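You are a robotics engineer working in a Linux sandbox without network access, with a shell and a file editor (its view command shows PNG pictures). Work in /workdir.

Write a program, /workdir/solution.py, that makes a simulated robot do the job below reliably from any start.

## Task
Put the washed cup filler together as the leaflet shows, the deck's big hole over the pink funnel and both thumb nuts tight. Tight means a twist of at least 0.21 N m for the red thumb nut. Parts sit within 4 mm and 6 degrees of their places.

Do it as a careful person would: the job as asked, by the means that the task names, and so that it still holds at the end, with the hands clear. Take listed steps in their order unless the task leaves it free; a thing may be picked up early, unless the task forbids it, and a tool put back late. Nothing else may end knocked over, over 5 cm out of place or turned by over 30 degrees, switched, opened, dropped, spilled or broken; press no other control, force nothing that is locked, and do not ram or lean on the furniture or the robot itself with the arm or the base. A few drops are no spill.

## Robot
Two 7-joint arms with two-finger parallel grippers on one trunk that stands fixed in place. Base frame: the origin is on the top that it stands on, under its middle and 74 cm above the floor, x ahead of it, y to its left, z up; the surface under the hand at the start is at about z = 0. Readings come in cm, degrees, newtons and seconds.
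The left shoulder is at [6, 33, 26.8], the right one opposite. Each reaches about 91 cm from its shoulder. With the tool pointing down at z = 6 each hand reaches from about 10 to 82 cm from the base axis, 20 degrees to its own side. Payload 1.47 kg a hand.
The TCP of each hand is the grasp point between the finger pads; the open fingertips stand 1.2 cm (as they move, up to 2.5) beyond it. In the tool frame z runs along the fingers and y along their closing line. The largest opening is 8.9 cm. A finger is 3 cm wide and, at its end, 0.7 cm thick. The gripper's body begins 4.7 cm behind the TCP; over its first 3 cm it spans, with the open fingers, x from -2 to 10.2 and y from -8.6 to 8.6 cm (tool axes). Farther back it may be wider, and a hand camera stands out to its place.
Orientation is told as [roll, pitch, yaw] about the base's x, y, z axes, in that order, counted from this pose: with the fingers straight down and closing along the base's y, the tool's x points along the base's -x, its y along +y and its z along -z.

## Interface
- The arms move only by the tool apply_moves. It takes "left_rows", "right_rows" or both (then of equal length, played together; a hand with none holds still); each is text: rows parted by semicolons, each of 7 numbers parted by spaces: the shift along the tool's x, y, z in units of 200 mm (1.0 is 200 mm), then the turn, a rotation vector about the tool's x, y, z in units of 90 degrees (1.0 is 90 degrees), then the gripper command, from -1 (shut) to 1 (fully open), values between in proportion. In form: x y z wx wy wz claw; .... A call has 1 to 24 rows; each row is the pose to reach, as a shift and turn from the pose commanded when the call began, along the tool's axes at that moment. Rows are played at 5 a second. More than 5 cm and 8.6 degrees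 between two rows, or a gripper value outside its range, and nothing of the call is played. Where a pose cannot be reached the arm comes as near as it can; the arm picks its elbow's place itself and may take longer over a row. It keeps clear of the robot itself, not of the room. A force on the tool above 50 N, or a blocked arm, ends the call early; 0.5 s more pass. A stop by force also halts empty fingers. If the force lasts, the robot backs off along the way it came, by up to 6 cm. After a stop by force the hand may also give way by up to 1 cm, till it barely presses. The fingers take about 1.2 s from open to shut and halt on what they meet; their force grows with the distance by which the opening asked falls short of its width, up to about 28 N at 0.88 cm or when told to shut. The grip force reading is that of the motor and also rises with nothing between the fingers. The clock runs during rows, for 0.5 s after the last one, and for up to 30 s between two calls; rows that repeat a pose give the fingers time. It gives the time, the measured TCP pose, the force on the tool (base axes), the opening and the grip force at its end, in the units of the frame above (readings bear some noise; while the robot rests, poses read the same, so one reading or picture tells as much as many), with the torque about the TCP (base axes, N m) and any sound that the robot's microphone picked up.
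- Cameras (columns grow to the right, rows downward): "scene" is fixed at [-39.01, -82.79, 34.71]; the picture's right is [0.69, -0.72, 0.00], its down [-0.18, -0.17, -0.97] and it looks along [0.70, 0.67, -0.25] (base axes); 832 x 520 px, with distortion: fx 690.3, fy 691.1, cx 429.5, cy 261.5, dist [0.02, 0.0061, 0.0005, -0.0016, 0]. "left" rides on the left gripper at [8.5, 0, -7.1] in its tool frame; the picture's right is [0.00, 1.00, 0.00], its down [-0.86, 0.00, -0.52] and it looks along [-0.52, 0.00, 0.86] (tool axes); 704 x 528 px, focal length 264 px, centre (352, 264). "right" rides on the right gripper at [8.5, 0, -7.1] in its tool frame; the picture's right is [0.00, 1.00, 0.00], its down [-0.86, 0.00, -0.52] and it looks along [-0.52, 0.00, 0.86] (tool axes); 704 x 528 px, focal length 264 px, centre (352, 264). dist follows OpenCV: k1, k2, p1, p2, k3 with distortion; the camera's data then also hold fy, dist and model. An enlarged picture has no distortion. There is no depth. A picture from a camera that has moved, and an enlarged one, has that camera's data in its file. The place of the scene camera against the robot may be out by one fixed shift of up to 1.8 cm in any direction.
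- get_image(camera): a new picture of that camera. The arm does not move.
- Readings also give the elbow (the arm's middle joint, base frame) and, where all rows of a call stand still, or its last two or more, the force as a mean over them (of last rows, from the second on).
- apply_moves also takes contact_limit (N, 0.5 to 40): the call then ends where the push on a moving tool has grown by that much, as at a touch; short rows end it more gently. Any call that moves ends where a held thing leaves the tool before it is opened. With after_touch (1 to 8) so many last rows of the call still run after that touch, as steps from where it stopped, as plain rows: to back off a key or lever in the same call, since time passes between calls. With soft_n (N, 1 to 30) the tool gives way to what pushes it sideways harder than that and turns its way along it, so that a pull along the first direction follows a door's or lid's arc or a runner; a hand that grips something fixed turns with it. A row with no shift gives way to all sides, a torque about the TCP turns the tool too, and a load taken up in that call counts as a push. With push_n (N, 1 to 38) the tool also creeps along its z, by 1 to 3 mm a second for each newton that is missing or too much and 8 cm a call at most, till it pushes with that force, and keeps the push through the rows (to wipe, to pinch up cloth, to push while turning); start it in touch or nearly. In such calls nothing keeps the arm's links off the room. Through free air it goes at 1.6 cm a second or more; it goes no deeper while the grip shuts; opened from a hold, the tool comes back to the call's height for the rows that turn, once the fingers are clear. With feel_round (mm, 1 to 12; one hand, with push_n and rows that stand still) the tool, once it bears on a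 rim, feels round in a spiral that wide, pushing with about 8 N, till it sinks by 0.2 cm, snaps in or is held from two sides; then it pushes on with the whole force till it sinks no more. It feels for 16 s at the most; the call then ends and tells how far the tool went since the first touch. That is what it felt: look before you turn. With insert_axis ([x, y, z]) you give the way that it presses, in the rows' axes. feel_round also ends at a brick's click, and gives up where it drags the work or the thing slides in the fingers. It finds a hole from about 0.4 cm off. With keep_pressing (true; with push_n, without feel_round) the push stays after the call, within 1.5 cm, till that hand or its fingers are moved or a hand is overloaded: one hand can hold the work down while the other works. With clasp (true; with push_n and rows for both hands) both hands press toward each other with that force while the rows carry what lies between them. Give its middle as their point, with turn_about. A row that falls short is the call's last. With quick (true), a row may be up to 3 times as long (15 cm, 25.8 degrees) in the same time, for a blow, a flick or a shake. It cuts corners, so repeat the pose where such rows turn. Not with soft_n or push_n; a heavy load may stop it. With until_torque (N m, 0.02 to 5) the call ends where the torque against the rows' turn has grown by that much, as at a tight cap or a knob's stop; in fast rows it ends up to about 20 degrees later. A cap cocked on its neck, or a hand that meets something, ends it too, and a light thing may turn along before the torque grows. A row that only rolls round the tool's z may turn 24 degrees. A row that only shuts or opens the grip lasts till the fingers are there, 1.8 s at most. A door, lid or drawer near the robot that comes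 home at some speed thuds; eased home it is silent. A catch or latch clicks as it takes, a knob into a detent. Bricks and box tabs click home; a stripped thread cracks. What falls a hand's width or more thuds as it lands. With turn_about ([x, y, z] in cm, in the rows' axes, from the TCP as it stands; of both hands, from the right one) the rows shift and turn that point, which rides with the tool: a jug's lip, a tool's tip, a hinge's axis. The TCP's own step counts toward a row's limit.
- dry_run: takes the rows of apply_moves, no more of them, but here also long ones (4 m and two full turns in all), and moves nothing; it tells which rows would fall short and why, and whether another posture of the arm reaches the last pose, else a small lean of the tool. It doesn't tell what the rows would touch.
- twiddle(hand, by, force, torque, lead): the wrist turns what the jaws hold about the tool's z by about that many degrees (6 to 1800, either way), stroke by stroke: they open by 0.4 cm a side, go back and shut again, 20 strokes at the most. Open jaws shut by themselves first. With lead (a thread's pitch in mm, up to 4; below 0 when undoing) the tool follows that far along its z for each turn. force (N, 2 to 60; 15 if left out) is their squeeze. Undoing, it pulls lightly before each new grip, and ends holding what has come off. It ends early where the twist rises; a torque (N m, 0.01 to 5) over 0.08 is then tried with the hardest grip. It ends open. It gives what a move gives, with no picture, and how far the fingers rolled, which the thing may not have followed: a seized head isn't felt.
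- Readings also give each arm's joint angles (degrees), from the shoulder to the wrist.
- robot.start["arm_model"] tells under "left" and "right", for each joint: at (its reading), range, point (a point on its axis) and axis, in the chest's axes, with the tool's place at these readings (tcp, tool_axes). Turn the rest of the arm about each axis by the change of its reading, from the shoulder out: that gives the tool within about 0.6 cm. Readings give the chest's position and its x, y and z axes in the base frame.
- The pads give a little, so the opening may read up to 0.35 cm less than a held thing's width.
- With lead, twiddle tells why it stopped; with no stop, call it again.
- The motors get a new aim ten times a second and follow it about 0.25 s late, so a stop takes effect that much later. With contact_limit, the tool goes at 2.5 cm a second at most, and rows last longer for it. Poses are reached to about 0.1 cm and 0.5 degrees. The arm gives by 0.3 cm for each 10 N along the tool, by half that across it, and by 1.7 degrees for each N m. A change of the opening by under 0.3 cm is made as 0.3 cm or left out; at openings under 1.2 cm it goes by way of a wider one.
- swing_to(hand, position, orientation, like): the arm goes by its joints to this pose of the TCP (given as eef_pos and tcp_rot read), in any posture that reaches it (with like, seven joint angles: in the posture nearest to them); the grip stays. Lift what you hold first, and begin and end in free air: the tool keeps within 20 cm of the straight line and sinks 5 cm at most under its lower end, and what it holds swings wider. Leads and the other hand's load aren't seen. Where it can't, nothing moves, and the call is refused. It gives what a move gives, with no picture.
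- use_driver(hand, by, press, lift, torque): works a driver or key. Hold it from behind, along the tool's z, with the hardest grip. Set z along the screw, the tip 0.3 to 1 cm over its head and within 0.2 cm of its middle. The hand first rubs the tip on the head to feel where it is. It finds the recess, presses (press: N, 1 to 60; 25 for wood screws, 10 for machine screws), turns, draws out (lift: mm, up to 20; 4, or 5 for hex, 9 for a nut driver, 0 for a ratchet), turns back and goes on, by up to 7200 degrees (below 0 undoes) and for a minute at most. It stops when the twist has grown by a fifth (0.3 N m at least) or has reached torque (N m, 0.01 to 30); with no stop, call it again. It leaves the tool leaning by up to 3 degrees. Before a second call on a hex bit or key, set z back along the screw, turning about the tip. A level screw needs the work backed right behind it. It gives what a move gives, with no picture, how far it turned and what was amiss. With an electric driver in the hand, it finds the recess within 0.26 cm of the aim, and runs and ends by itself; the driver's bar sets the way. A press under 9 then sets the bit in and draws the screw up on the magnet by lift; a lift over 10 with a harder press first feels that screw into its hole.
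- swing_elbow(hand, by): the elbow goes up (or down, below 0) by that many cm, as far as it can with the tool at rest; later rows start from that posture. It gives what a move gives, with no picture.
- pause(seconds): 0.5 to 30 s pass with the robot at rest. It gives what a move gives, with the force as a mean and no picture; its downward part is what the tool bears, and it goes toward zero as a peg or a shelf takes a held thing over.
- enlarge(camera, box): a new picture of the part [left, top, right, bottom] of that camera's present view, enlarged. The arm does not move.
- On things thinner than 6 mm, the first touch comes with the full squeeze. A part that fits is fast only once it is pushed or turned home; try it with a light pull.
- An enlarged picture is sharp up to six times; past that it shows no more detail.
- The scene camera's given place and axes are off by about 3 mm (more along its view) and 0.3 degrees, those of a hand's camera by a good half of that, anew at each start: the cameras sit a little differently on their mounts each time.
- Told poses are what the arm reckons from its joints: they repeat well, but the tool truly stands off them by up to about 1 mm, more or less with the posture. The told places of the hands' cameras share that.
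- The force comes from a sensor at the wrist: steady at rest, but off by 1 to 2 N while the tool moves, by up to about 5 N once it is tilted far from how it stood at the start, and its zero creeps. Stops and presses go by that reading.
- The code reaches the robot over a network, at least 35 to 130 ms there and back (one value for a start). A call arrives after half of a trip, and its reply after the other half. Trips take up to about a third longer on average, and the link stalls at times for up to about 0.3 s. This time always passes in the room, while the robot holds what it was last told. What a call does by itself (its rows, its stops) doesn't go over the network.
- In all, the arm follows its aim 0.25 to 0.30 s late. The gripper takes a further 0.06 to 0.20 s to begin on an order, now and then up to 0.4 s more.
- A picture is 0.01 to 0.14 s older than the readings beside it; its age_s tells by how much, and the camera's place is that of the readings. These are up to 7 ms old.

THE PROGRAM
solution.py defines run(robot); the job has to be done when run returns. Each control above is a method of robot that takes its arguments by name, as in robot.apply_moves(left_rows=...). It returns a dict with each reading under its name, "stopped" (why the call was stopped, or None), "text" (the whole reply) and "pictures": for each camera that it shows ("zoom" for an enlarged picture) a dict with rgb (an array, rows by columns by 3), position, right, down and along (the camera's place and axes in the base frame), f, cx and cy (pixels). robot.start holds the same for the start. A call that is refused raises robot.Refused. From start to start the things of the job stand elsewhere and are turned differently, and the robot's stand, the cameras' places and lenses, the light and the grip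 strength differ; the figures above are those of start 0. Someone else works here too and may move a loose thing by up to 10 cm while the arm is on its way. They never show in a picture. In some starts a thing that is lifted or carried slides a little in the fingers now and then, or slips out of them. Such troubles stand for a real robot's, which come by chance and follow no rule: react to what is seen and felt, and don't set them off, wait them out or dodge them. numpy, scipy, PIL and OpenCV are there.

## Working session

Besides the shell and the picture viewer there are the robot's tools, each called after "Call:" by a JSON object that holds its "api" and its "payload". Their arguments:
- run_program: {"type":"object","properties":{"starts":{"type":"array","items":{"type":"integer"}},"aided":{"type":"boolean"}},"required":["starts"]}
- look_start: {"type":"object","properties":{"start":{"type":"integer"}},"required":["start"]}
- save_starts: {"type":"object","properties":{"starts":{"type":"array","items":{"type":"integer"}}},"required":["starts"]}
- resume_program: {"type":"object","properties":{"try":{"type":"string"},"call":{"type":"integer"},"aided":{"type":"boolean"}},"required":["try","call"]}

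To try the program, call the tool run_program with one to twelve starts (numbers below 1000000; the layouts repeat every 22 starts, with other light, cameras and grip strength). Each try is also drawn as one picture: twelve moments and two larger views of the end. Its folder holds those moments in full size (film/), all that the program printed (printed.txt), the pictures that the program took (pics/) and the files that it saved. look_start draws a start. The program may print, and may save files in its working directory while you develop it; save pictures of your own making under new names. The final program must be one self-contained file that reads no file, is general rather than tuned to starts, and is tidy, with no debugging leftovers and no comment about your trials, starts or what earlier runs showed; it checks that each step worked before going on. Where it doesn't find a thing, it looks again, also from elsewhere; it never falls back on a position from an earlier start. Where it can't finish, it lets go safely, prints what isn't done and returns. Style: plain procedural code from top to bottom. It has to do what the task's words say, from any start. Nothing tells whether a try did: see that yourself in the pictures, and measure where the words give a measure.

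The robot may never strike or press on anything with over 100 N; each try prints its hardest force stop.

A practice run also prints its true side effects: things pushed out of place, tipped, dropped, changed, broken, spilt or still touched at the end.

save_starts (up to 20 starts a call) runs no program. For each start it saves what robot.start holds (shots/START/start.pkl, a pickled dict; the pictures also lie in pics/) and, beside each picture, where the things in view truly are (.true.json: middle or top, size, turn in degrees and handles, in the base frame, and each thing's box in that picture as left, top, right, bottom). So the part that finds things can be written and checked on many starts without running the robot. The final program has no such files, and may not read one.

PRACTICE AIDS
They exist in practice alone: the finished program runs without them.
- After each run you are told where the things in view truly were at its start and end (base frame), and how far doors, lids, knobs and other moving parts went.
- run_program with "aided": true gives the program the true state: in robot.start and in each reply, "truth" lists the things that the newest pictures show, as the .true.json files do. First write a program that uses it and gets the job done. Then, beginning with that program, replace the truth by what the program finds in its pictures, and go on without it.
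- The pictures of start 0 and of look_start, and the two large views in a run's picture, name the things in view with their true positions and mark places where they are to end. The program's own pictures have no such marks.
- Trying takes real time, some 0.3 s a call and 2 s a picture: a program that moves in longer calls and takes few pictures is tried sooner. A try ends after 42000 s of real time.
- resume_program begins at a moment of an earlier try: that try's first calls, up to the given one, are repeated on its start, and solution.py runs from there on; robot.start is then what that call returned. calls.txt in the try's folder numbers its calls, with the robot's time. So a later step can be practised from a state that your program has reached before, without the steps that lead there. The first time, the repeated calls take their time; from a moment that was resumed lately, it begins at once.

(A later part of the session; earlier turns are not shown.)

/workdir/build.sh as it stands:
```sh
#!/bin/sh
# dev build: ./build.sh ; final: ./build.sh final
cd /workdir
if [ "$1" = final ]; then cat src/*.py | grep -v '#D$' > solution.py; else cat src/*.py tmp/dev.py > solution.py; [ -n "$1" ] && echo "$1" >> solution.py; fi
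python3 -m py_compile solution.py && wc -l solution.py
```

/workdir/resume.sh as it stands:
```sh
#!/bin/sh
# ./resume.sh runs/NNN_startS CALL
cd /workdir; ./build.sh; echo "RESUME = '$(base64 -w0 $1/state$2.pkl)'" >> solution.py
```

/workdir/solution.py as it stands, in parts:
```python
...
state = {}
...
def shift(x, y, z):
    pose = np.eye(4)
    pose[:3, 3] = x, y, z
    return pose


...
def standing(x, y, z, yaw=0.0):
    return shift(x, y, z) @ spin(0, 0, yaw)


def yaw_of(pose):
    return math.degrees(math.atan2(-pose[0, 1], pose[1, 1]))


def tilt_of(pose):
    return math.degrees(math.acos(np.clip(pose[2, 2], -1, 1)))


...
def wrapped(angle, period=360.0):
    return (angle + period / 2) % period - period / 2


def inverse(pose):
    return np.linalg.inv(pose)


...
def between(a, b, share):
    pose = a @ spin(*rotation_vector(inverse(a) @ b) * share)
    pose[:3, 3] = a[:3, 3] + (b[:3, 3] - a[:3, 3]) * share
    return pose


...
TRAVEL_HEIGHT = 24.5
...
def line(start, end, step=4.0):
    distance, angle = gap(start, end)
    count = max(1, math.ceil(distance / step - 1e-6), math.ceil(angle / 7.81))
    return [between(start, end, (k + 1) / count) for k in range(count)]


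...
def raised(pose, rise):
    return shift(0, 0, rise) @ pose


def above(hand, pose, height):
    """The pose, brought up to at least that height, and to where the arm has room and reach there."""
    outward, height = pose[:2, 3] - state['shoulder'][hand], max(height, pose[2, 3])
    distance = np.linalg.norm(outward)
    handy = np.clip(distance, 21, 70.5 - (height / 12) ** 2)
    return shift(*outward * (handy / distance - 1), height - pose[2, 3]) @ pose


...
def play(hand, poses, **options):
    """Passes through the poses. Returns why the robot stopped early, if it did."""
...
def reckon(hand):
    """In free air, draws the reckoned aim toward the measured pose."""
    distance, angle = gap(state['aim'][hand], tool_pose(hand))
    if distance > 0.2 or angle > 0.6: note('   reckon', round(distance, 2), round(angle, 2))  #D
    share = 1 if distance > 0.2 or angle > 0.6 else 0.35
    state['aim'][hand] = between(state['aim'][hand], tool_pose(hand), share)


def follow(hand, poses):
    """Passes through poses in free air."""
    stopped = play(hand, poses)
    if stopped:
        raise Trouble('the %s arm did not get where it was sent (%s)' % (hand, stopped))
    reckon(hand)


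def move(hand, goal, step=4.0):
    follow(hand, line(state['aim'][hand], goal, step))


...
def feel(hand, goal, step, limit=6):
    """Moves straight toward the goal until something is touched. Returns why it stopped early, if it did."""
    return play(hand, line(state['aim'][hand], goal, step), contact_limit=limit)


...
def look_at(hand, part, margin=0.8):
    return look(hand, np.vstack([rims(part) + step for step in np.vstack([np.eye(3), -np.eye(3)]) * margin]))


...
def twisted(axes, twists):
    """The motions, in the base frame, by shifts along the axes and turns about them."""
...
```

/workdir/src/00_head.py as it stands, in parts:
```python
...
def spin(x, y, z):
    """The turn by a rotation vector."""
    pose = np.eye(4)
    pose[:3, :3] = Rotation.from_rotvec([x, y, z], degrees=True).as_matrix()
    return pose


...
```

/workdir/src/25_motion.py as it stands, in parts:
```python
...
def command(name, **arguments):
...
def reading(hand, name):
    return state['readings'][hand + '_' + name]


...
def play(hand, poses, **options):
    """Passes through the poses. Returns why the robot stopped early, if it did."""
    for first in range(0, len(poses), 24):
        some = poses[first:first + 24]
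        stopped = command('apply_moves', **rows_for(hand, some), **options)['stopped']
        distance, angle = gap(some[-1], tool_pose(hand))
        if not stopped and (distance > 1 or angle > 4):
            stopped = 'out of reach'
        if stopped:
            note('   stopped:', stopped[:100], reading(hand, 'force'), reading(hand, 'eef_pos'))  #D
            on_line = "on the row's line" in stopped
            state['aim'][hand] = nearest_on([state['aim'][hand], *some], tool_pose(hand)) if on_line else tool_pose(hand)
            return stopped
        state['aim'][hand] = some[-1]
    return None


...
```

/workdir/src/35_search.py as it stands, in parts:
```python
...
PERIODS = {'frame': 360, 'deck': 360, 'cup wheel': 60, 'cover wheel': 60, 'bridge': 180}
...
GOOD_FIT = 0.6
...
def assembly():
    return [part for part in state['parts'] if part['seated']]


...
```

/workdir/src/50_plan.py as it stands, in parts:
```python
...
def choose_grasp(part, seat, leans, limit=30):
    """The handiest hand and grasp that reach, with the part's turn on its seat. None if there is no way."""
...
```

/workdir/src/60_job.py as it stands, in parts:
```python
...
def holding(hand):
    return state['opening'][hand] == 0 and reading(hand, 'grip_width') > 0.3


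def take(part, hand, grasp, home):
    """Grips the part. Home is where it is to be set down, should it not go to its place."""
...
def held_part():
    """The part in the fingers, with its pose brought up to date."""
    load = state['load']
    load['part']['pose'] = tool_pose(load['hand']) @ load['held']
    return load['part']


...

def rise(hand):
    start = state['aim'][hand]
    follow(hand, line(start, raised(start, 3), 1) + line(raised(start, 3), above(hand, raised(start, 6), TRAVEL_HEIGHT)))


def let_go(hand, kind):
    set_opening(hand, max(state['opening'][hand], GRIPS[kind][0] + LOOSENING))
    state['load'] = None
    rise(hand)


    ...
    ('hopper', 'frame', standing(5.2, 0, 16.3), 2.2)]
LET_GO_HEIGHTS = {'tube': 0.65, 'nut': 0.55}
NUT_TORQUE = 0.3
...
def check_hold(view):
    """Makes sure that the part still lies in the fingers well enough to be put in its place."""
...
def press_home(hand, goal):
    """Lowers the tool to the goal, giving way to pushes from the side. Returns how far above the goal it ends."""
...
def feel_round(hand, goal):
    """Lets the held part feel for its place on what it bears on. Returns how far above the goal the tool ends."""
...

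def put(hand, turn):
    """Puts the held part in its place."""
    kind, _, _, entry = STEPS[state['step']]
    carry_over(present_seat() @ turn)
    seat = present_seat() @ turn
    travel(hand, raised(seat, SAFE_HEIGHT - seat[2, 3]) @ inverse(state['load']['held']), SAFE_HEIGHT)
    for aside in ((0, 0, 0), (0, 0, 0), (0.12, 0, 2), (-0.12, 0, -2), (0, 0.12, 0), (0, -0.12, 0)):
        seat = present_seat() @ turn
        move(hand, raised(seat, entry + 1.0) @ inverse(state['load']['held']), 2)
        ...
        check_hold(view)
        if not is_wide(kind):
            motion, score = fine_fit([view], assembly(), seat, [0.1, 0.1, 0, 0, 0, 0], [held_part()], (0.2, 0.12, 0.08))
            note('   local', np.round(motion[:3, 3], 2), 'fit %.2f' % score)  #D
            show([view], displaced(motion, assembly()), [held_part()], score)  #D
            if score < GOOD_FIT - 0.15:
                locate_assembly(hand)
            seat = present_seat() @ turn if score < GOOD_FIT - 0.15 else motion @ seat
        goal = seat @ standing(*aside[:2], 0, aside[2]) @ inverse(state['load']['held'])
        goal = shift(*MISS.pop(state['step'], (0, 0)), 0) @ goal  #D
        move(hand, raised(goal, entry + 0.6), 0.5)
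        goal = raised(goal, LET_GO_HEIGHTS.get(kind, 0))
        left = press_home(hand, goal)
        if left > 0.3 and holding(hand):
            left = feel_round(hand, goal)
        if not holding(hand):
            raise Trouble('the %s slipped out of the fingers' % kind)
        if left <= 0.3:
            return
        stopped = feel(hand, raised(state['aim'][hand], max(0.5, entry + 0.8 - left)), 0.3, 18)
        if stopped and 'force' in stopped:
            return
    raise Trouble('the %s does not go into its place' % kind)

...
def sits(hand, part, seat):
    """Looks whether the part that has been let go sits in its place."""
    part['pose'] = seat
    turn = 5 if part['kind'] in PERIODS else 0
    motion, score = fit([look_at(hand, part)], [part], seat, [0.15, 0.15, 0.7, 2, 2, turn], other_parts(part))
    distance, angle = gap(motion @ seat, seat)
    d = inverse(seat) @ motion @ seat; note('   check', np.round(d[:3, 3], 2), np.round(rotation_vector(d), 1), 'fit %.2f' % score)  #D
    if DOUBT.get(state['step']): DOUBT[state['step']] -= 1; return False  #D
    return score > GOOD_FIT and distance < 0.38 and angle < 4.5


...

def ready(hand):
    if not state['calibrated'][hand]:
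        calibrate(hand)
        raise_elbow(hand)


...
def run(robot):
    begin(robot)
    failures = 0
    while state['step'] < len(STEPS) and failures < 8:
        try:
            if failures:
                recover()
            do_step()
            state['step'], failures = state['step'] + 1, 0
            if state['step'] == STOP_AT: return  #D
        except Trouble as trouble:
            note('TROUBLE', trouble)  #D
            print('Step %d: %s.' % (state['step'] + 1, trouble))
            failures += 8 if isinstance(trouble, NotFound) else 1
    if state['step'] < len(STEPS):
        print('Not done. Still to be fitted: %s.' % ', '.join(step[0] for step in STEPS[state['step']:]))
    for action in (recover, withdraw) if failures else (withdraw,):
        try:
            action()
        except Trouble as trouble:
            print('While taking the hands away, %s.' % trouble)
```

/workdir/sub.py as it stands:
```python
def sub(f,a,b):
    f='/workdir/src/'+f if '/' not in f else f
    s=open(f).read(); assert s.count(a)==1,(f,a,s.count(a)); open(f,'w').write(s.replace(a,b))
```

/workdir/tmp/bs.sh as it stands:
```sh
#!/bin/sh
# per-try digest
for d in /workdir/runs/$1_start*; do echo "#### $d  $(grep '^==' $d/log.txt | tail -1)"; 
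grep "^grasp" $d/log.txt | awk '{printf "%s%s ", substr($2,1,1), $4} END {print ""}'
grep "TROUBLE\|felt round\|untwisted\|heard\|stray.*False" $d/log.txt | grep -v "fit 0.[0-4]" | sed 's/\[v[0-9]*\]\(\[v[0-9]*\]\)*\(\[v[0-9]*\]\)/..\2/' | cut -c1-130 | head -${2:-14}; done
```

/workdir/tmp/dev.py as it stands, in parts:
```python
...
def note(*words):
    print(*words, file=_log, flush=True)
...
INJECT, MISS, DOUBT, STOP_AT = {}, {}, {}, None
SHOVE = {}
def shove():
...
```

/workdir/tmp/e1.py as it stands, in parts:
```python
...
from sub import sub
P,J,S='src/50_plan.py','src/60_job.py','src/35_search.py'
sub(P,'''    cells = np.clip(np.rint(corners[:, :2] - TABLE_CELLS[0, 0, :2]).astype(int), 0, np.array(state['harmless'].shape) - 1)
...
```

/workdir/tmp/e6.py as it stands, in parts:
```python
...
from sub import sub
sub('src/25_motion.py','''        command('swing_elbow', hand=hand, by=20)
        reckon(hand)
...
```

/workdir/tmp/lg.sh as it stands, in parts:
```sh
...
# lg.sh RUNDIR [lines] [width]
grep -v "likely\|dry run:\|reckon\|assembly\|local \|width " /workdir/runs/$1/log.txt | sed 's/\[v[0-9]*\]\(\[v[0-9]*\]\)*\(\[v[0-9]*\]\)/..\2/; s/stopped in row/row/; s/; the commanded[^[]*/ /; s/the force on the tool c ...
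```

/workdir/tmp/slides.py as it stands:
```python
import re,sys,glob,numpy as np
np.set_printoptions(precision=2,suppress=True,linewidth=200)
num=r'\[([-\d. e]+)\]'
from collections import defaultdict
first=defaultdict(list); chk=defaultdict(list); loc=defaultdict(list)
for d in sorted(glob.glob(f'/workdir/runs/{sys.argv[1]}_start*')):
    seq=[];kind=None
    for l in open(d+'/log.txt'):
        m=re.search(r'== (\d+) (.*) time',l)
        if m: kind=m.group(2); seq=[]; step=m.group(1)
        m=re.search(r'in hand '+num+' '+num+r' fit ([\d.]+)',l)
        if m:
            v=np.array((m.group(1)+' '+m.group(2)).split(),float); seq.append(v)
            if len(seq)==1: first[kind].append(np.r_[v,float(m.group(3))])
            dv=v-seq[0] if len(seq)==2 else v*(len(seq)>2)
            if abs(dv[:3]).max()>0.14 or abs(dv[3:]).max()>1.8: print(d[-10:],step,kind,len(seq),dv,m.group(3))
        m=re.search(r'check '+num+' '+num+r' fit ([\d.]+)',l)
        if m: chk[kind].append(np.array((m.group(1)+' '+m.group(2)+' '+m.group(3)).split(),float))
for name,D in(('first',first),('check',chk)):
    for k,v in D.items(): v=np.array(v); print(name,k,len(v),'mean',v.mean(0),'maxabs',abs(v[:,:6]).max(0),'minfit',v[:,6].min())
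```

```bash
cd /workdir; tmp/bs.sh 027; python3 tmp/slides.py 027 | cut -c1-170
```

```text
#### /workdir/runs/027_start11  == 16 hopper time 879 calls 458
l1.6 l5.4 l4.9 l6.5 l3.2 l2.1 r5.4 r5.4 r4.3 r16.1 r6.6 r10.0 r2.4 r2.4 l4.8 l4.2 r0.7 
   untwisted 35.0 [38.6, -3.9, 6.1, 93.0, 0.3, 90.9, -36.7] None
#### /workdir/runs/027_start2  == 16 hopper time 963 calls 484
l2.0 l6.0 l4.8 l4.9 l3.1 l2.2 r5.6 r4.7 l6.8 r6.1 r4.3 r13.4 l16.7 r3.0 r1.5 l4.6 l4.1 r0.7 
TROUBLE the hand did not get down to the tube
TROUBLE the right arm did not get where it was sent (out of reach)
TROUBLE the right arm did not get where it was sent (out of reach)
TROUBLE the right arm did not get where it was sent (out of reach)
TROUBLE the right arm did not get where it was sent (out of reach)
   untwisted 37.4 [42.6, -3.7, 2.1, 92.8, 0.3, 91.0, -43.7] None
#### /workdir/runs/027_start23  == 8 tube time 758 calls 611
l1.6 l4.2 l2.6 l2.9 l3.3 l2.1 r5.3 r5.9 r4.5 r5.4 l5.6 r4.9 r6.0 r6.0 r5.6 l6.2 
   felt round, left 0.19 stopped in row 2 (left hand): it sank and bears again, or is held from two sides; the commanded pose is n
TROUBLE the tube does not sit in its place
..[v147]   stray tube [29.95 -8.59 13.68] tilt 2.8 fit 0.90 False
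TROUBLE the tube does not sit in its place
..[v177]   stray tube [29.85 -8.64 13.69] tilt 2.8 fit 0.98 False
TROUBLE the tube does not sit in its place
..[v243]   stray tube [29.8  -8.59 13.7 ] tilt 2.9 fit 0.91 False
TROUBLE the tube does not sit in its place
..[v293]   stray tube [29.84 -8.72 13.7 ] tilt 2.7 fit 0.98 False
TROUBLE the tube does not sit in its place
..[v343]   stray tube [29.81 -8.74 13.6 ] tilt 3.2 fit 0.98 False
TROUBLE the tube does not sit in its place
..[v413]   stray tube [29.72 -8.77 13.69] tilt 2.9 fit 0.91 False
TROUBLE the tube does not sit in its place
#### /workdir/runs/027_start28  == 16 hopper time 897 calls 438
l10.8 r6.0 r2.7 r1.8 r3.1 r3.1 r2.2 r4.6 r4.6 r4.0 r5.7 r6.0 r9.5 r2.3 r2.5 r4.4 r4.0 r0.1 
TROUBLE the deck is no longer where it was seen
..[v56]   stray deck [26.34 -8.09  0.01] tilt 0.2 fit 0.95 False
   felt round, left 0.05 stopped in row 2 (right hand): it sank and bears again, or is held from two sides; the commanded pose is 
#### /workdir/runs/027_start32  == 16 hopper time 850 calls 405
l2.1 l4.0 l2.3 l2.7 l3.3 l2.2 r4.9 r4.2 r5.2 r5.3 r5.1 r10.1 r2.1 r1.2 r4.4 l5.1 r0.7 
#### /workdir/runs/027_start9  == 16 hopper time 934 calls 452
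l1.6 l4.1 r3.2 l3.5 l3.3 l2.2 r4.8 r6.8 r5.0 r4.0 r5.0 r4.8 r9.5 r2.3 r1.1 l4.5 l4.1 r0.6 
   untwisted 138.5 [44.7, -4.1, 0.3, 93.2, 0.2, 90.7, -0.8] None
TROUBLE the fingers missed the tube
..[v107]   stray tube [ 30.22 -39.56  -0.2 ] tilt 0.5 fit 0.95 False
   untwisted 36.8 [42.3, -3.9, 2.5, 93.1, 0.1, 90.9, -42.6] None
27_start11 2 leg 2 [ 0.    0.04  0.22 -0.1   0.    0.  ] 0.90
27_start11 4 deck 2 [ 0.03  0.06  0.04 -0.1  -1.8   4.1 ] 0.91
027_start2 9 tube 2 [-0.   -0.04 -0.15  0.2   0.    0.  ] 0.93
27_start23 8 tube 2 [-0.01  0.03 -0.08 -1.2   2.1   0.2 ] 0.92
27_start23 8 tube 2 [ 0.04 -0.07 -0.07 -1.5   2.    0.2 ] 0.94
27_start23 8 tube 2 [ 0.05  0.12 -0.06 -1.5   2.    0.1 ] 0.97
27_start23 8 tube 2 [ 0.07  0.   -0.09 -1.2   2.2   0.2 ] 0.96
27_start23 8 tube 2 [-0.03  0.1  -0.11 -0.9   3.1   0.1 ] 0.96
27_start23 8 tube 2 [-0.12 -0.05  0.17 -0.4  -2.    0.1 ] 0.95
27_start28 13 bridge 2 [-0.12  0.05  0.15  0.    0.1   0.1 ] 0.88
first funnel 6 mean [ 0.   -0.02  0.    0.05  0.   -0.27  0.9 ] maxabs [0.   0.1  0.07 0.2  0.   1.3 ] minfit 0.87
first leg 18 mean [ 0.    0.02 -0.02  0.01  0.   -0.    0.91] maxabs [0.   0.11 0.17 0.4  0.   0.1 ] minfit 0.85
first deck 6 mean [ 0.01  0.01 -0.04  0.13  0.37 -1.05  0.92] maxabs [0.04 0.11 0.13 0.3  1.9  4.2 ] minfit 0.9
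first cup wheel 6 mean [ 0.05 -0.03 -0.07  0.03  0.03 -0.03  0.91] maxabs [0.11 0.1  0.13 0.1  0.3  0.2 ] minfit 0.9
first tube 40 mean [-0.    0.02  0.03  0.28 -0.23 -0.04  0.94] maxabs [0.09 0.11 0.14 1.8  3.2  0.8 ] minfit 0.88
first cover wheel 5 mean [ 0.02  0.01 -0.03 -0.02  0.   -0.02  0.88] maxabs [0.04 0.08 0.05 0.1  0.4  0.4 ] minfit 0.85
first bridge 5 mean [ 0.    0.03 -0.02  0.12  0.    0.1   0.86] maxabs [0.   0.08 0.05 0.3  0.   0.5 ] minfit 0.83
first nut 10 mean [ 0.    0.   -0.01 -0.01  0.   -0.01  0.93] maxabs [0.   0.09 0.1  0.4  0.   0.1 ] minfit 0.91
first hopper 5 mean [ 0.03  0.03 -0.04  0.04 -0.12  0.04  0.86] maxabs [0.1  0.04 0.05 0.3  0.3  0.2 ] minfit 0.83
check funnel 6 mean [ 0.06 -0.01  0.04  0.18  0.03  0.    0.96] maxabs [0.11 0.07 0.09 0.2  0.3  0.  ] minfit 0.94
check leg 18 mean [-0.01  0.01  0.03  0.06  0.06  0.    0.95] maxabs [0.08 0.14 0.17 0.1  0.2  0.  ] minfit 0.9
check deck 6 mean [-0.02 -0.    0.07  0.45  0.23  0.55  0.88] maxabs [0.15 0.06 0.28 2.5  1.4  3.3 ] minfit 0.84
check cup wheel 6 mean [ 0.03 -0.    0.05  0.45  0.17  0.22  0.92] maxabs [0.13 0.07 0.26 2.5  1.2  1.4 ] minfit 0.89
check tube 49 mean [-0.04  0.02  0.18  0.87  0.72 -0.    0.98] maxabs [0.17 0.19 0.52 3.7  4.1  0.1 ] minfit 0.91
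check cover wheel 5 mean [ 0.05 -0.   -0.   -0.2   0.12 -0.06  0.91] maxabs [0.11 0.02 0.05 0.9  0.5  0.2 ] minfit 0.88
check bridge 5 mean [ 0.04 -0.    0.04  0.02 -0.02  0.1   0.91] maxabs [0.08 0.05 0.09 0.4  0.2  0.2 ] minfit 0.89
check nut 10 mean [ 0.03 -0.02  0.08 -0.06  0.37  0.    0.94] maxabs [0.1  0.15 0.15 1.   1.   0.  ] minfit 0.9
check hopper 5 mean [ 0.04 -0.02  0.07  0.   -0.04  0.    0.89] maxabs [0.06 0.07 0.14 0.2  0.2  0.  ] minfit 0.87
```

```bash
cd /workdir; for s in 23 11; do awk '/^== 4/,/^== 5/' runs/027_start$s/log.txt | cut -c1-200; done; echo; awk '/^== 11/,/^== 12/' runs/027_start2/log.txt | grep -v "dry run" | cut -c1-200; echo;  awk '/^== 8/,/^== 9/' runs/027_start9/log.txt | grep -v "dry run\|hope" | cut -c1-200 | head -12
```

```text
== 4 deck time 178 calls 123
grasp left cost 3.3 lean 0 pick [ 28. -62. 146.] 180 put [ 53. -60.  80.] 180 yaw 20 j3 14.0
[v45]   before grasp [19.16  8.16  0.  ] moved [0.   0.16] fit 0.92
   width 1.93 28.2 [-0.6, 0.5, -0.4]
   way 4 4 5 5 5 5 5 8 11 15 15 15 15 15 15 19 22
[v46][v47]   in hand [-0.01 -0.01 -0.06] [ 0.3  0.5 -1.1] fit 0.93 1.87
[v48]   assembly False [ 32.98 -13.01] 0.27 fit 0.76
[v49][v50]   in hand [-0.01  0.02  0.  ] [-0.1  0.1  0.1] fit 0.92 1.87
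   stopped: stopped in row 15 (left hand): the force on the tool changed by as much as was asked; the commanded  [-1.3, 0.2, -3.5] [32.86, -13.01, 20.64]
   stopped: stopped in row 4 (left hand): the force on the tool changed by as much as was asked; the commanded p [-0.9, 0.1, -3.1] [32.92, -13.03, 20.71]
   pressed, left 4.89 [-0.9, 0.1, -3.1] [0.02, -0.03, -0.01]
   felt round, left 0.19 stopped in row 2 (left hand): it sank and bears again, or is held from two sides; the commanded pose is now the measured one [-0.11, -0.02, -4.69] [-0.1, -1.2, -2.0]
[v51]   check [-0.15  0.06  0.28] [2.5 1.4 3.3] fit 0.92
== 5 cup wheel time 217 calls 149
== 4 deck time 169 calls 133
grasp left cost 3.2 lean 0 pick [ 31. -53. 113.] 180 put [ 51. -63.  84.] 180 yaw 20 j3 17.8
[v45]   before grasp [24.31  8.49  0.  ] moved [0.04 0.12] fit 0.92
   width 1.92 27.1 [0.2, 0.3, 0.2]
   way 4 4 4 4 4 8 12 15 15 15 15 19 22
[v46][v47]   in hand [-0.02 -0.03 -0.02] [ 0.1  1.9 -4.2] fit 0.94 1.87
[v48]   assembly False [ 29.26 -12.98] 0.67 fit 0.80
[v49][v50]   in hand [0.01 0.03 0.02] [ 0.   0.1 -0.1] fit 0.91 1.87
   pressed, left 0.01 [-0.2, 1.5, 1.9] [0.08, 0.08, 0.01]
[v51]   check [0.   0.01 0.07] [-0.1  0.  -0.1] fit 0.91
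== 5 cup wheel time 202 calls 158

== 11 tube time 448 calls 344
grasp right cost 13.4 lean -18 pick [ 12.  39. 219.] 162 put [ 25.  37. 257.] 162 yaw 200 j3 2.8
[v106]   before grasp [ 14.67 -25.4   -0.  ] moved [0.03 0.  ] fit 0.98
   reckon 0.89 0.2
   stopped: out of reach [-0.3, 0.8, -0.1] [15.23, -25.37, 7.39]
TROUBLE the hand did not get down to the tube
   stopped: out of reach [-0.5, 0.6, -0.1] [15.21, -25.38, 7.92]
TROUBLE the right arm did not get where it was sent (out of reach)
   stopped: out of reach [-0.6, 0.8, 0.0] [15.16, -25.39, 8.14]
TROUBLE the right arm did not get where it was sent (out of reach)
   stopped: out of reach [-0.5, 0.7, 0.1] [15.2, -25.39, 8.24]
TROUBLE the right arm did not get where it was sent (out of reach)
   stopped: out of reach [-0.4, 0.5, -0.1] [15.2, -25.38, 8.42]
TROUBLE the right arm did not get where it was sent (out of reach)
== 11 tube time 472 calls 361
grasp left cost 16.7 lean -18 pick [ 59. -81. 261.] 162 put [ 55. -69. 209.] 162 yaw 200 j3 -0.7
[v107]   before grasp [ 14.67 -25.4   -0.  ] moved [0.02 0.  ] fit 0.96
   width 4.07 27.1 [0.4, 0.5, 0.1]
   way 4 8 11 15 18 22 22 22 22 22 22 22
[v108]   in hand [-0.   -0.06  0.08] [ 0.1  0.  -0.1] fit 0.92 4.07
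[v109]   assembly True [ 27.87 -13.08] -59.46 fit 0.85
   assembly False [ 27.82 -13.06] 0.36 fit 0.76
[v110]   in hand [-0.    0.02 -0.03] [ 0.  0. -0.] fit 0.89 4.07
   local [-0.    0.02  0.  ] fit 0.89
[v111]   pressed, left -0.19 [-0.1, 0.4, -0.4] [-0.05, -0.01, 0.01]
[v112]   check [-0.03  0.01 -0.02] [ 0.   0.2 -0. ] fit 0.97
== 12 cover wheel time 507 calls 385

== 8 tube time 338 calls 233
grasp right cost 5.0 lean -10 pick [ 20.  -6. 224.] 170 put [ 34.  44. 305.] 170 yaw 160 j3 22.9
[v79]   before grasp [ 25.36 -34.77  -0.  ] moved [0.08 0.  ] fit 0.96
   width 0.0 21.6 [1.0, -0.8, -0.5]
TROUBLE the fingers missed the tube
== 8 tube time 356 calls 245
[v80][v81][v82][v83][v84][v85][v86][v87][v88][v89][v90][v91][v92][v93][v94][v95]   stray tube [ 30.22 -39.41  -0.03] tilt 0.2 fit 0.00 False
   stray tube [ 31.2  -38.54   1.96] tilt 114.1 fit 0.00 False
   stray tube [ 10.16 -21.59   1.06] tilt 73.4 fit 0.00 True
   stray tube [ 28.56 -35.97   3.03] tilt 20.6 fit 0.00 False
[v96][v97][v98][v99][v100][v101][v102][v103][v104][v105][v106][v107]   stray tube [ 30.22 -39.56  -0.2 ] tilt 0.5 fit 0.95 False
   stray tube [ 30.51 -38.92   1.06] tilt 131.4 fit 0.00 True
```

```bash
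cd /workdir; grep -h "reckon" runs/027*/log.txt runs/025*/log.txt runs/024*/log.txt | awk '{print $2, $3}' | sort -rn | head -8 | tr '\n' ';'; cat > tmp/e7.py <<'E'
import sys; sys.path.insert(0,'/workdir')
from sub import sub
P,J,S='src/50_plan.py','src/60_job.py','src/35_search.py'
sub(J,'''def rise(hand):
    start = state['aim'][hand]
    follow(hand, line(start, raised(start, 3), 1) + line(raised(start, 3), above(hand, raised(start, 6), TRAVEL_HEIGHT)))
''','''def rise(hand):
    """Brings the empty hand up. If the robot's own shoulder is in the way of that, it first moves out from under it."""
    start = state['aim'][hand]
    if play(hand, line(start, raised(start, 3), 1) + line(raised(start, 3), above(hand, raised(start, 6), TRAVEL_HEIGHT))):
        start = state['aim'][hand]
        feel(hand, between(start, above(hand, raised(start, 6), 0), 0.3), 0.5)
        move(hand, above(hand, state['aim'][hand], TRAVEL_HEIGHT), 1.5)
    reckon(hand)
''')
sub(J,'''LET_GO_HEIGHTS =''','''KEYED_HEIGHTS = {'deck': 1.2, 'cover wheel': 1.5}
LET_GO_HEIGHTS =''')
sub(J,'''def put(hand, turn):''','''def lower(hand, goal):
    """Lowers the held part, feeling for its place if it catches. Returns how far above the goal the tool ends."""
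    left = press_home(hand, goal)
    return feel_round(hand, goal) if left > 0.3 and holding(hand) else left


def turn_on_rod(hand, yaw):
    """Turns the held part, which already runs on its rod, to that yaw."""
    check_hold(look_at(hand, held_part()))
    pose = held_part()['pose']
    note('   turn on rod', round(wrapped(yaw - yaw_of(pose)), 1)); yaw += TWIST.pop(state['step'], 0)  #D
    feel(hand, twisted(shift(*pose[:3, 3]), [0, 0, 0, 0, 0, wrapped(yaw - yaw_of(pose))])[0] @ state['aim'][hand], 0.5)


def put(hand, turn):''')
sub(J,'''        goal = seat @ standing(*aside[:2], 0, aside[2]) @ inverse(state['load']['held'])
''','''        seat = seat @ standing(*aside[:2], 0, aside[2])
        goal = seat @ inverse(state['load']['held'])
''')
sub(J,'''        goal = raised(goal, LET_GO_HEIGHTS.get(kind, 0))
        left = press_home(hand, goal)
        if left > 0.3 and holding(hand):
            left = feel_round(hand, goal)
''','''        if kind in KEYED_HEIGHTS and lower(hand, raised(goal, KEYED_HEIGHTS[kind])) <= 0.3:
            turn_on_rod(hand, yaw_of(seat))
            goal = raised(state['aim'][hand], seat[2, 3] - held_part()['pose'][2, 3])
        left = lower(hand, raised(goal, LET_GO_HEIGHTS.get(kind, 0)))
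''')
sub(J,'''    return score > GOOD_FIT and distance < 0.38 and angle < 4.5
''','''    level = tilt_of(motion) < (1.6 if part['kind'] in PERIODS else 4.5)
    return score > GOOD_FIT and distance < 0.38 and angle < 4.5 and level
''')
sub(J,"failures < 8:","failures < MOST_FAILURES:")
sub(J,"failures += 8 if","failures += MOST_FAILURES if")
sub(J,'''def ready(hand):''','''MOST_FAILURES = 10


def ready(hand):''')
sub('tmp/dev.py',"SHOVE = {}","SHOVE, TWIST = {}, {}")
E
python3 tmp/e7.py; ./resume.sh runs/027_start23 123; echo "TWIST={4:3.5,12:5}" >> solution.py
```

```text
0.89 0.2;0.34 0.35;0.33 0.47;0.26 0.11;0.23 0.49;0.22 0.44;0.22 0.41;0.22 0.4;1720 solution.py
```

Call:
{"api": "resume_program", "payload": {"try": "027_start23", "call": 123}}

```text
start 23: the program ran to its end; ended at 977 s after 335 calls; force stops 0; side effects: none; picture: runs/028_start23/film.png
truly, at the start (base frame, cm): filler frame middle [34.4, -13.0, 9.9], turned -90.0 degrees; filler funnel middle [49.1, 25.0, 2.6], turned -60.0 degrees; filler leg middle [20.7, 26.2, 7.2], turned -94.0 degrees; filler leg middle [25.1, 25.9, 7.2], turned -94.0 degrees; filler leg middle [29.5, 25.6, 7.2], turned -94.0 degrees; filler deck middle [19.1, 8.2, 1.3], turned -26.0 degrees; cup wheel middle [48.0, 9.1, 1.1], turned -81.0 degrees; portion tube middle [23.6, -26.9, 1.4], turned -94.0 degrees; portion tube middle [12.6, -21.3, 1.4], turned -90.0 degrees; portion tube middle [20.3, -41.5, 1.4], turned -100.0 degrees; portion tube middle [30.8, -25.5, 1.4], turned -91.0 degrees; portion tube middle [26.6, -37.2, 1.4], turned -100.0 degrees; portion tube middle [32.7, -41.8, 1.4], turned -90.0 degrees; cover wheel middle [46.0, -32.6, 1.0], turned -65.0 degrees;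 hopper bridge middle [29.7, -49.2, 0.5], turned -91.0 degrees; filler hopper middle [43.8, -49.1, 4.9], turned -90.0 degrees
truly, at the end (base frame, cm): filler frame middle [34.4, -13.0, 9.9], turned -90.0 degrees; filler funnel middle [27.7, -13.0, 9.6], turned -120.0 degrees; filler leg middle [29.7, -18.3, 7.0], turned -133.0 degrees; filler leg middle [29.7, -7.6, 7.0], turned -174.0 degrees; filler leg middle [39.0, -13.0, 7.0], turned 126.0 degrees; filler deck middle [32.8, -13.0, 13.8], turned -90.0 degrees; cup wheel middle [32.9, -13.0, 14.2], turned -90.0 degrees; portion tube middle [27.7, -13.1, 14.6], turned -1.0 degrees; portion tube middle [35.4, -17.6, 14.6], turned -129.0 degrees; portion tube middle [30.3, -17.6, 14.6], turned 22.0 degrees; portion tube middle [35.4, -8.4, 14.6], turned -102.0 degrees; portion tube middle [30.3, -8.6, 14.6], turned -128.0 degrees; portion tube middle [38.0, -13.0, 14.6], turned -9.0 degrees; cover wheel middle [32.9, -12.9, 16.3], turned -30.0 degrees; hopper bridge middle [37.9, -12.9, 18.0], turned -90.0 degrees; filler hopper middle [38.0, -12.8, 21.2], turned -41.0 degrees
```

```bash
cd /workdir; (awk '/^== 4/,/^== 5/' runs/028_start23/log.txt; awk '/^== 12/,/^== 13/' runs/028_start23/log.txt) | grep -v "hope\|dry run\|fit 0.00" | sed 's/stopped in row/row/; s/; the commanded[^[]*/ /; s/the force on the tool changed by as much as was asked/touch/' | cut -c1-170 | head -90
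```

```text
== 4 deck time 178 calls 123
grasp left cost 3.3 lean 0 pick [ 28. -62. 146.] 180 put [ 53. -60.  80.] 180 yaw 20 j3 14.0
[v0]   before grasp [19.12  8.17  0.  ] moved [0.07 0.08] fit 0.91
   width 1.93 27.5 [-0.3, 0.2, -0.3]
   way 4 5 5 5 5 5 5 5 8 12 15 15 15 15 19 22
[v1][v2]   in hand [ 0.05 -0.06 -0.02] [ 0.1  0.1 -0.6] fit 0.93 1.93
[v3]   assembly False [ 32.96 -13.02] 0.29 fit 0.77
[v4][v5]   in hand [-0.03 -0.01 -0.03] [-0.   0.1  0.2] fit 0.90 1.93
   stopped: row 16 (left hand): touch [-0.5, 0.0, -3.4] [32.95, -12.99, 20.71]
   pressed, left -0.15 [-1.7, -0.4, -2.9] [0.02, -0.05, -0.01]
[v6][v7]   in hand [ 0.03 -0.01 -0.02] [-0.1  0.4 -3.5] fit 0.88 1.87
   turn on rod -3.4
   stopped: row 7 (left hand): touch [-0.4, 0.0, -2.8] [32.95, -12.97, 16.41]
   stopped: row 4 (left hand): touch [-0.4, 0.1, -2.6] [32.95, -12.97, 16.41]
   pressed, left 0.58 [-0.4, 0.1, -2.6] [0.0, -0.09, 0.0]
   felt round, left 0.32 None [-0.09, 0.01, -0.26] [0.9, -0.7, 4.8]
   reckon 0.58 0.69
[v8][v9]   in hand [-0.03  0.01 -0.14] [ 0.3 -1.2 -0.8] fit 0.90 1.87
   stopped: row 16 (left hand): touch [-0.2, -0.1, -2.5] [33.13, -13.05, 20.76]
   stopped: row 4 (left hand): touch [-0.2, 0.0, -2.4] [33.11, -13.03, 20.76]
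   pressed, left 3.81 [-0.2, 0.0, -2.4] [-0.01, -0.04, 0.0]
   felt round, left -1.17 row 2 (left hand): it sank and bears again, or is held from two sides [-0.2, 0.08, -4.99] [-0.4, 0.3, -2.2]
[v10][v11]   in hand [-0.03 -0.01 -0.02] [-0.4  0.1 -0.3] fit 0.88 1.87
   turn on rod -0.1
   pressed, left 0.04 [-0.7, 0.6, 0.8] [-0.08, -0.05, -0.01]
[v12]   check [-0.13 -0.06  0.08] [-0.1  0.1 -0.1] fit 0.90
== 5 cup wheel time 257 calls 164
== 12 cover wheel time 485 calls 325
grasp right cost 2.4 lean 0 pick [ 40.   1. 126.] 180 put [ 33.  37. 127.] 180 yaw 270 j3 -5.4
[v59]   before grasp [ 46.04 -32.6    0.  ] moved [0.03 0.01] fit 0.89
   width 2.81 27.7 [0.2, 0.6, 0.5]
   way 4 7 11 15 18 22 22 22 22 22 22 22 22
[v60][v61]   in hand [-0.03  0.02 -0.06] [-0.   0.  -0.1] fit 0.90 2.81
[v62]   assembly True [ 32.87 -13.01] -0.02 fit 0.84
   assembly False [ 32.83 -12.94] -0.18 fit 0.83
[v63][v64]   in hand [-0.01  0.    0.  ] [-0.   0.1  0. ] fit 0.91 2.81
   pressed, left -0.19 [0.5, 0.5, -0.7] [-0.07, 0.09, -0.01]
[v65][v66]   in hand [-0.01  0.03  0.  ] [0.  0.1 0. ] fit 0.91 2.81
   turn on rod -0.4
   stopped: row 6 (right hand): touch [-0.1, 0.5, 0.8] [32.83, -12.93, 19.53]
   stopped: row 4 (right hand): touch [0.0, 0.3, 0.7] [32.83, -12.94, 19.53]
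   pressed, left 0.81 [0.0, 0.3, 0.7] [-0.1, 0.0, -0.02]
   felt round, left 0.78 row 2 (right hand): it sank and bears again, or is held from two sides [-0.07, -0.16, -0.03] [0.2, 1.1, 0.7]
[v67][v68]   in hand [-0.04  0.03  0.02] [-0.3 -0.6  0.2] fit 0.92 2.81
   pressed, left -0.19 [0.2, 0.8, -1.0] [-0.12, 0.05, -0.01]
[v69][v70]   in hand [-0.03 -0.    0.02] [0.  0.1 0.1] fit 0.91 2.81
   turn on rod 0.0
   stopped: row 8 (right hand): touch [0.0, 0.7, 0.7] [32.86, -12.97, 18.77]
   pressed, left 0.07 [0.0, 0.7, 0.7] [-0.15, 0.03, 0.01]
[v71]   check [ 0.02 -0.05  0.03] [ 0.   0.  -0.1] fit 0.94
== 13 bridge time 537 calls 360
```

```bash
cd /workdir; cat > tmp/e8.py <<'E'
import sys; sys.path.insert(0,'/workdir')
from sub import sub
P,J,S='src/50_plan.py','src/60_job.py','src/35_search.py'
s=open(J).read(); a=s.index('def turn_on_rod'); b=s.index('def put(')
s=s[:a]+'''def insert(hand, seat):
    """Lowers the held part onto the seat. Returns how far short it ends.

    A part that has to meet pegs or tubes may turn in the fingers on its rod, so it is lined up again just above them.
    """
    kind, goal = held_part()['kind'], seat @ inverse(state['load']['held'])
    if kind not in KEYED_HEIGHTS:
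        return lower(hand, raised(goal, LET_GO_HEIGHTS.get(kind, 0)))
    left = lower(hand, raised(goal, KEYED_HEIGHTS[kind]))
    if left > 0.3 or not holding(hand):
        return left + KEYED_HEIGHTS[kind]
    check_hold(look_at(hand, held_part()))
    pose = held_part()['pose']
    turn = wrapped(yaw_of(seat) - yaw_of(pose))
    note('   turn on rod', round(turn, 1)); turn += TWIST.pop(state['step'], 0)  #D
    feel(hand, twisted(shift(*pose[:3, 3]), [0, 0, 0, 0, 0, turn])[0] @ state['aim'][hand], 0.5)
    return press_home(hand, raised(state['aim'][hand], seat[2, 3] - pose[2, 3]))


'''+s[b:]
open(J,'w').write(s)
sub(J,'''        goal = seat @ inverse(state['load']['held'])
        goal = shift(*MISS.pop(state['step'], (0, 0)), 0) @ goal  #D
        move(hand, raised(goal, entry + 0.6), 0.5)
        if kind in KEYED_HEIGHTS and lower(hand, raised(goal, KEYED_HEIGHTS[kind])) <= 0.3:
            turn_on_rod(hand, yaw_of(seat))
            goal = raised(state['aim'][hand], seat[2, 3] - held_part()['pose'][2, 3])
        left = lower(hand, raised(goal, LET_GO_HEIGHTS.get(kind, 0)))
''','''        seat = shift(*MISS.pop(state['step'], (0, 0)), 0) @ seat  #D
        move(hand, raised(seat, entry + 0.6) @ inverse(state['load']['held']), 0.5)
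        left = insert(hand, seat)
''')
sub('src/25_motion.py','''        if not stopped and (distance > 1 or angle > 4):''','''        if not stopped and (distance > (1 if options else 0.7) or angle > 4):''')
sub(J,"            if state['step'] == STOP_AT: return  #D\n","            if state['step'] == 16 and VERIFY: verify()  #D\n            if state['step'] == STOP_AT: return  #D\n")
open('tmp/dev.py','a').write('''
VERIFY = False
def verify():
    for nut in [p for p in assembly() if p['kind'] == 'nut']:
        hand, grasp, turn = choose_grasp(dict(nut, tried=[]) if 0 else nut, nut['pose'], [0], 99)
        take(nut, hand, grasp, None)
        zero = command('pause', seconds=0.6)[hand + '_wrist_torque'][2]; y0 = reading(hand, 'tcp_rot')[2]; out = []
        for k in range(14):
            play(hand, [state['aim'][hand] @ spin(0, 0, 1.5)] * 2)
            t = reading(hand, 'wrist_torque')[2] - zero; out.append((round(wrapped(reading(hand, 'tcp_rot')[2] - y0), 1), round(t, 2)))
            if abs(t) > 0.3: break
        note('VERIFY', out)
        let_go(hand, 'nut')
''')
E
python3 tmp/e8.py; ./build.sh "VERIFY=True"
```

```text
1742 solution.py
```

Call:
{"api": "run_program", "payload": {"starts": [25]}}

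```text
start 25: the program ran to its end; ended at 939 s after 466 calls; force stops 0; side effects: none; picture: runs/029_start25/film.png
truly, at the start (base frame, cm): filler frame middle [34.4, -18.0, 9.9], turned -90.0 degrees; filler funnel middle [53.3, 19.7, 2.6], turned -107.0 degrees; filler leg middle [20.0, 19.4, 7.2], turned -92.0 degrees; filler leg middle [24.4, 19.3, 7.2], turned -92.0 degrees; filler leg middle [28.8, 19.1, 7.2], turned -92.0 degrees; filler deck middle [20.4, 3.5, 1.3], turned -49.0 degrees; cup wheel middle [43.3, 2.4, 1.1], turned -76.0 degrees; portion tube middle [19.8, -26.8, 1.4], turned -91.0 degrees; portion tube middle [18.3, -39.0, 1.4], turned -128.0 degrees; portion tube middle [23.3, -46.0, 1.4], turned -105.0 degrees; portion tube middle [28.2, -31.0, 1.4], turned -103.0 degrees; portion tube middle [26.0, -37.8, 1.4], turned -93.0 degrees; portion tube middle [32.0, -49.1, 1.4], turned -92.0 degrees; cover wheel middle [46.0, -37.6, 1.0], turned -65.0 degrees; hopper bridge middle [19.0, -55.1, 0.5], turned -97.0 degrees; filler hopper middle [47.9, -55.2, 4.9], turned -81.0 degrees
truly, at the end (base frame, cm): filler frame middle [34.4, -18.0, 9.9], turned -90.0 degrees; filler funnel middle [27.5, -18.0, 9.6], turned -157.0 degrees; filler leg middle [29.7, -23.3, 7.0], turned -153.0 degrees; filler leg middle [29.8, -12.7, 7.0], turned -172.0 degrees; filler leg middle [39.0, -18.1, 7.0], turned 118.0 degrees; filler deck middle [32.8, -18.0, 13.8], turned -90.0 degrees; cup wheel middle [32.8, -17.9, 14.2], turned -90.0 degrees; portion tube middle [30.2, -22.4, 14.6], turned -144.0 degrees; portion tube middle [35.3, -22.4, 14.6], turned -88.0 degrees; portion tube middle [30.2, -13.4, 14.6], turned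 -36.0 degrees; portion tube middle [35.4, -13.5, 14.6], turned -104.0 degrees; portion tube middle [27.5, -17.8, 14.6], turned -40.0 degrees; portion tube middle [37.9, -17.9, 14.6], turned -35.0 degrees; cover wheel middle [32.9, -17.9, 16.3], turned -30.0 degrees; hopper bridge middle [38.0, -18.0, 18.0], turned -90.0 degrees; filler hopper middle [38.1, -17.9, 21.2], turned -33.0 degrees
```

```bash
cd /workdir; tmp/bs.sh 029; grep "VERIFY\|turn on rod" runs/029*/log.txt
```

```text
#### /workdir/runs/029_start25  == 16 hopper time 904 calls 442
l1.8 l4.7 l2.0 r1.7 r2.9 r2.1 r4.1 r5.0 r4.0 r4.2 l10.4 r9.4 r2.3 r0.9 r4.7 l5.8 l8.8 r8.9 r0.1 
   turn on rod 0.2
   turn on rod 0.4
VERIFY [(-1.0, 0.32)]
VERIFY [(-1.0, 0.24), (-2.5, 0.34)]
```

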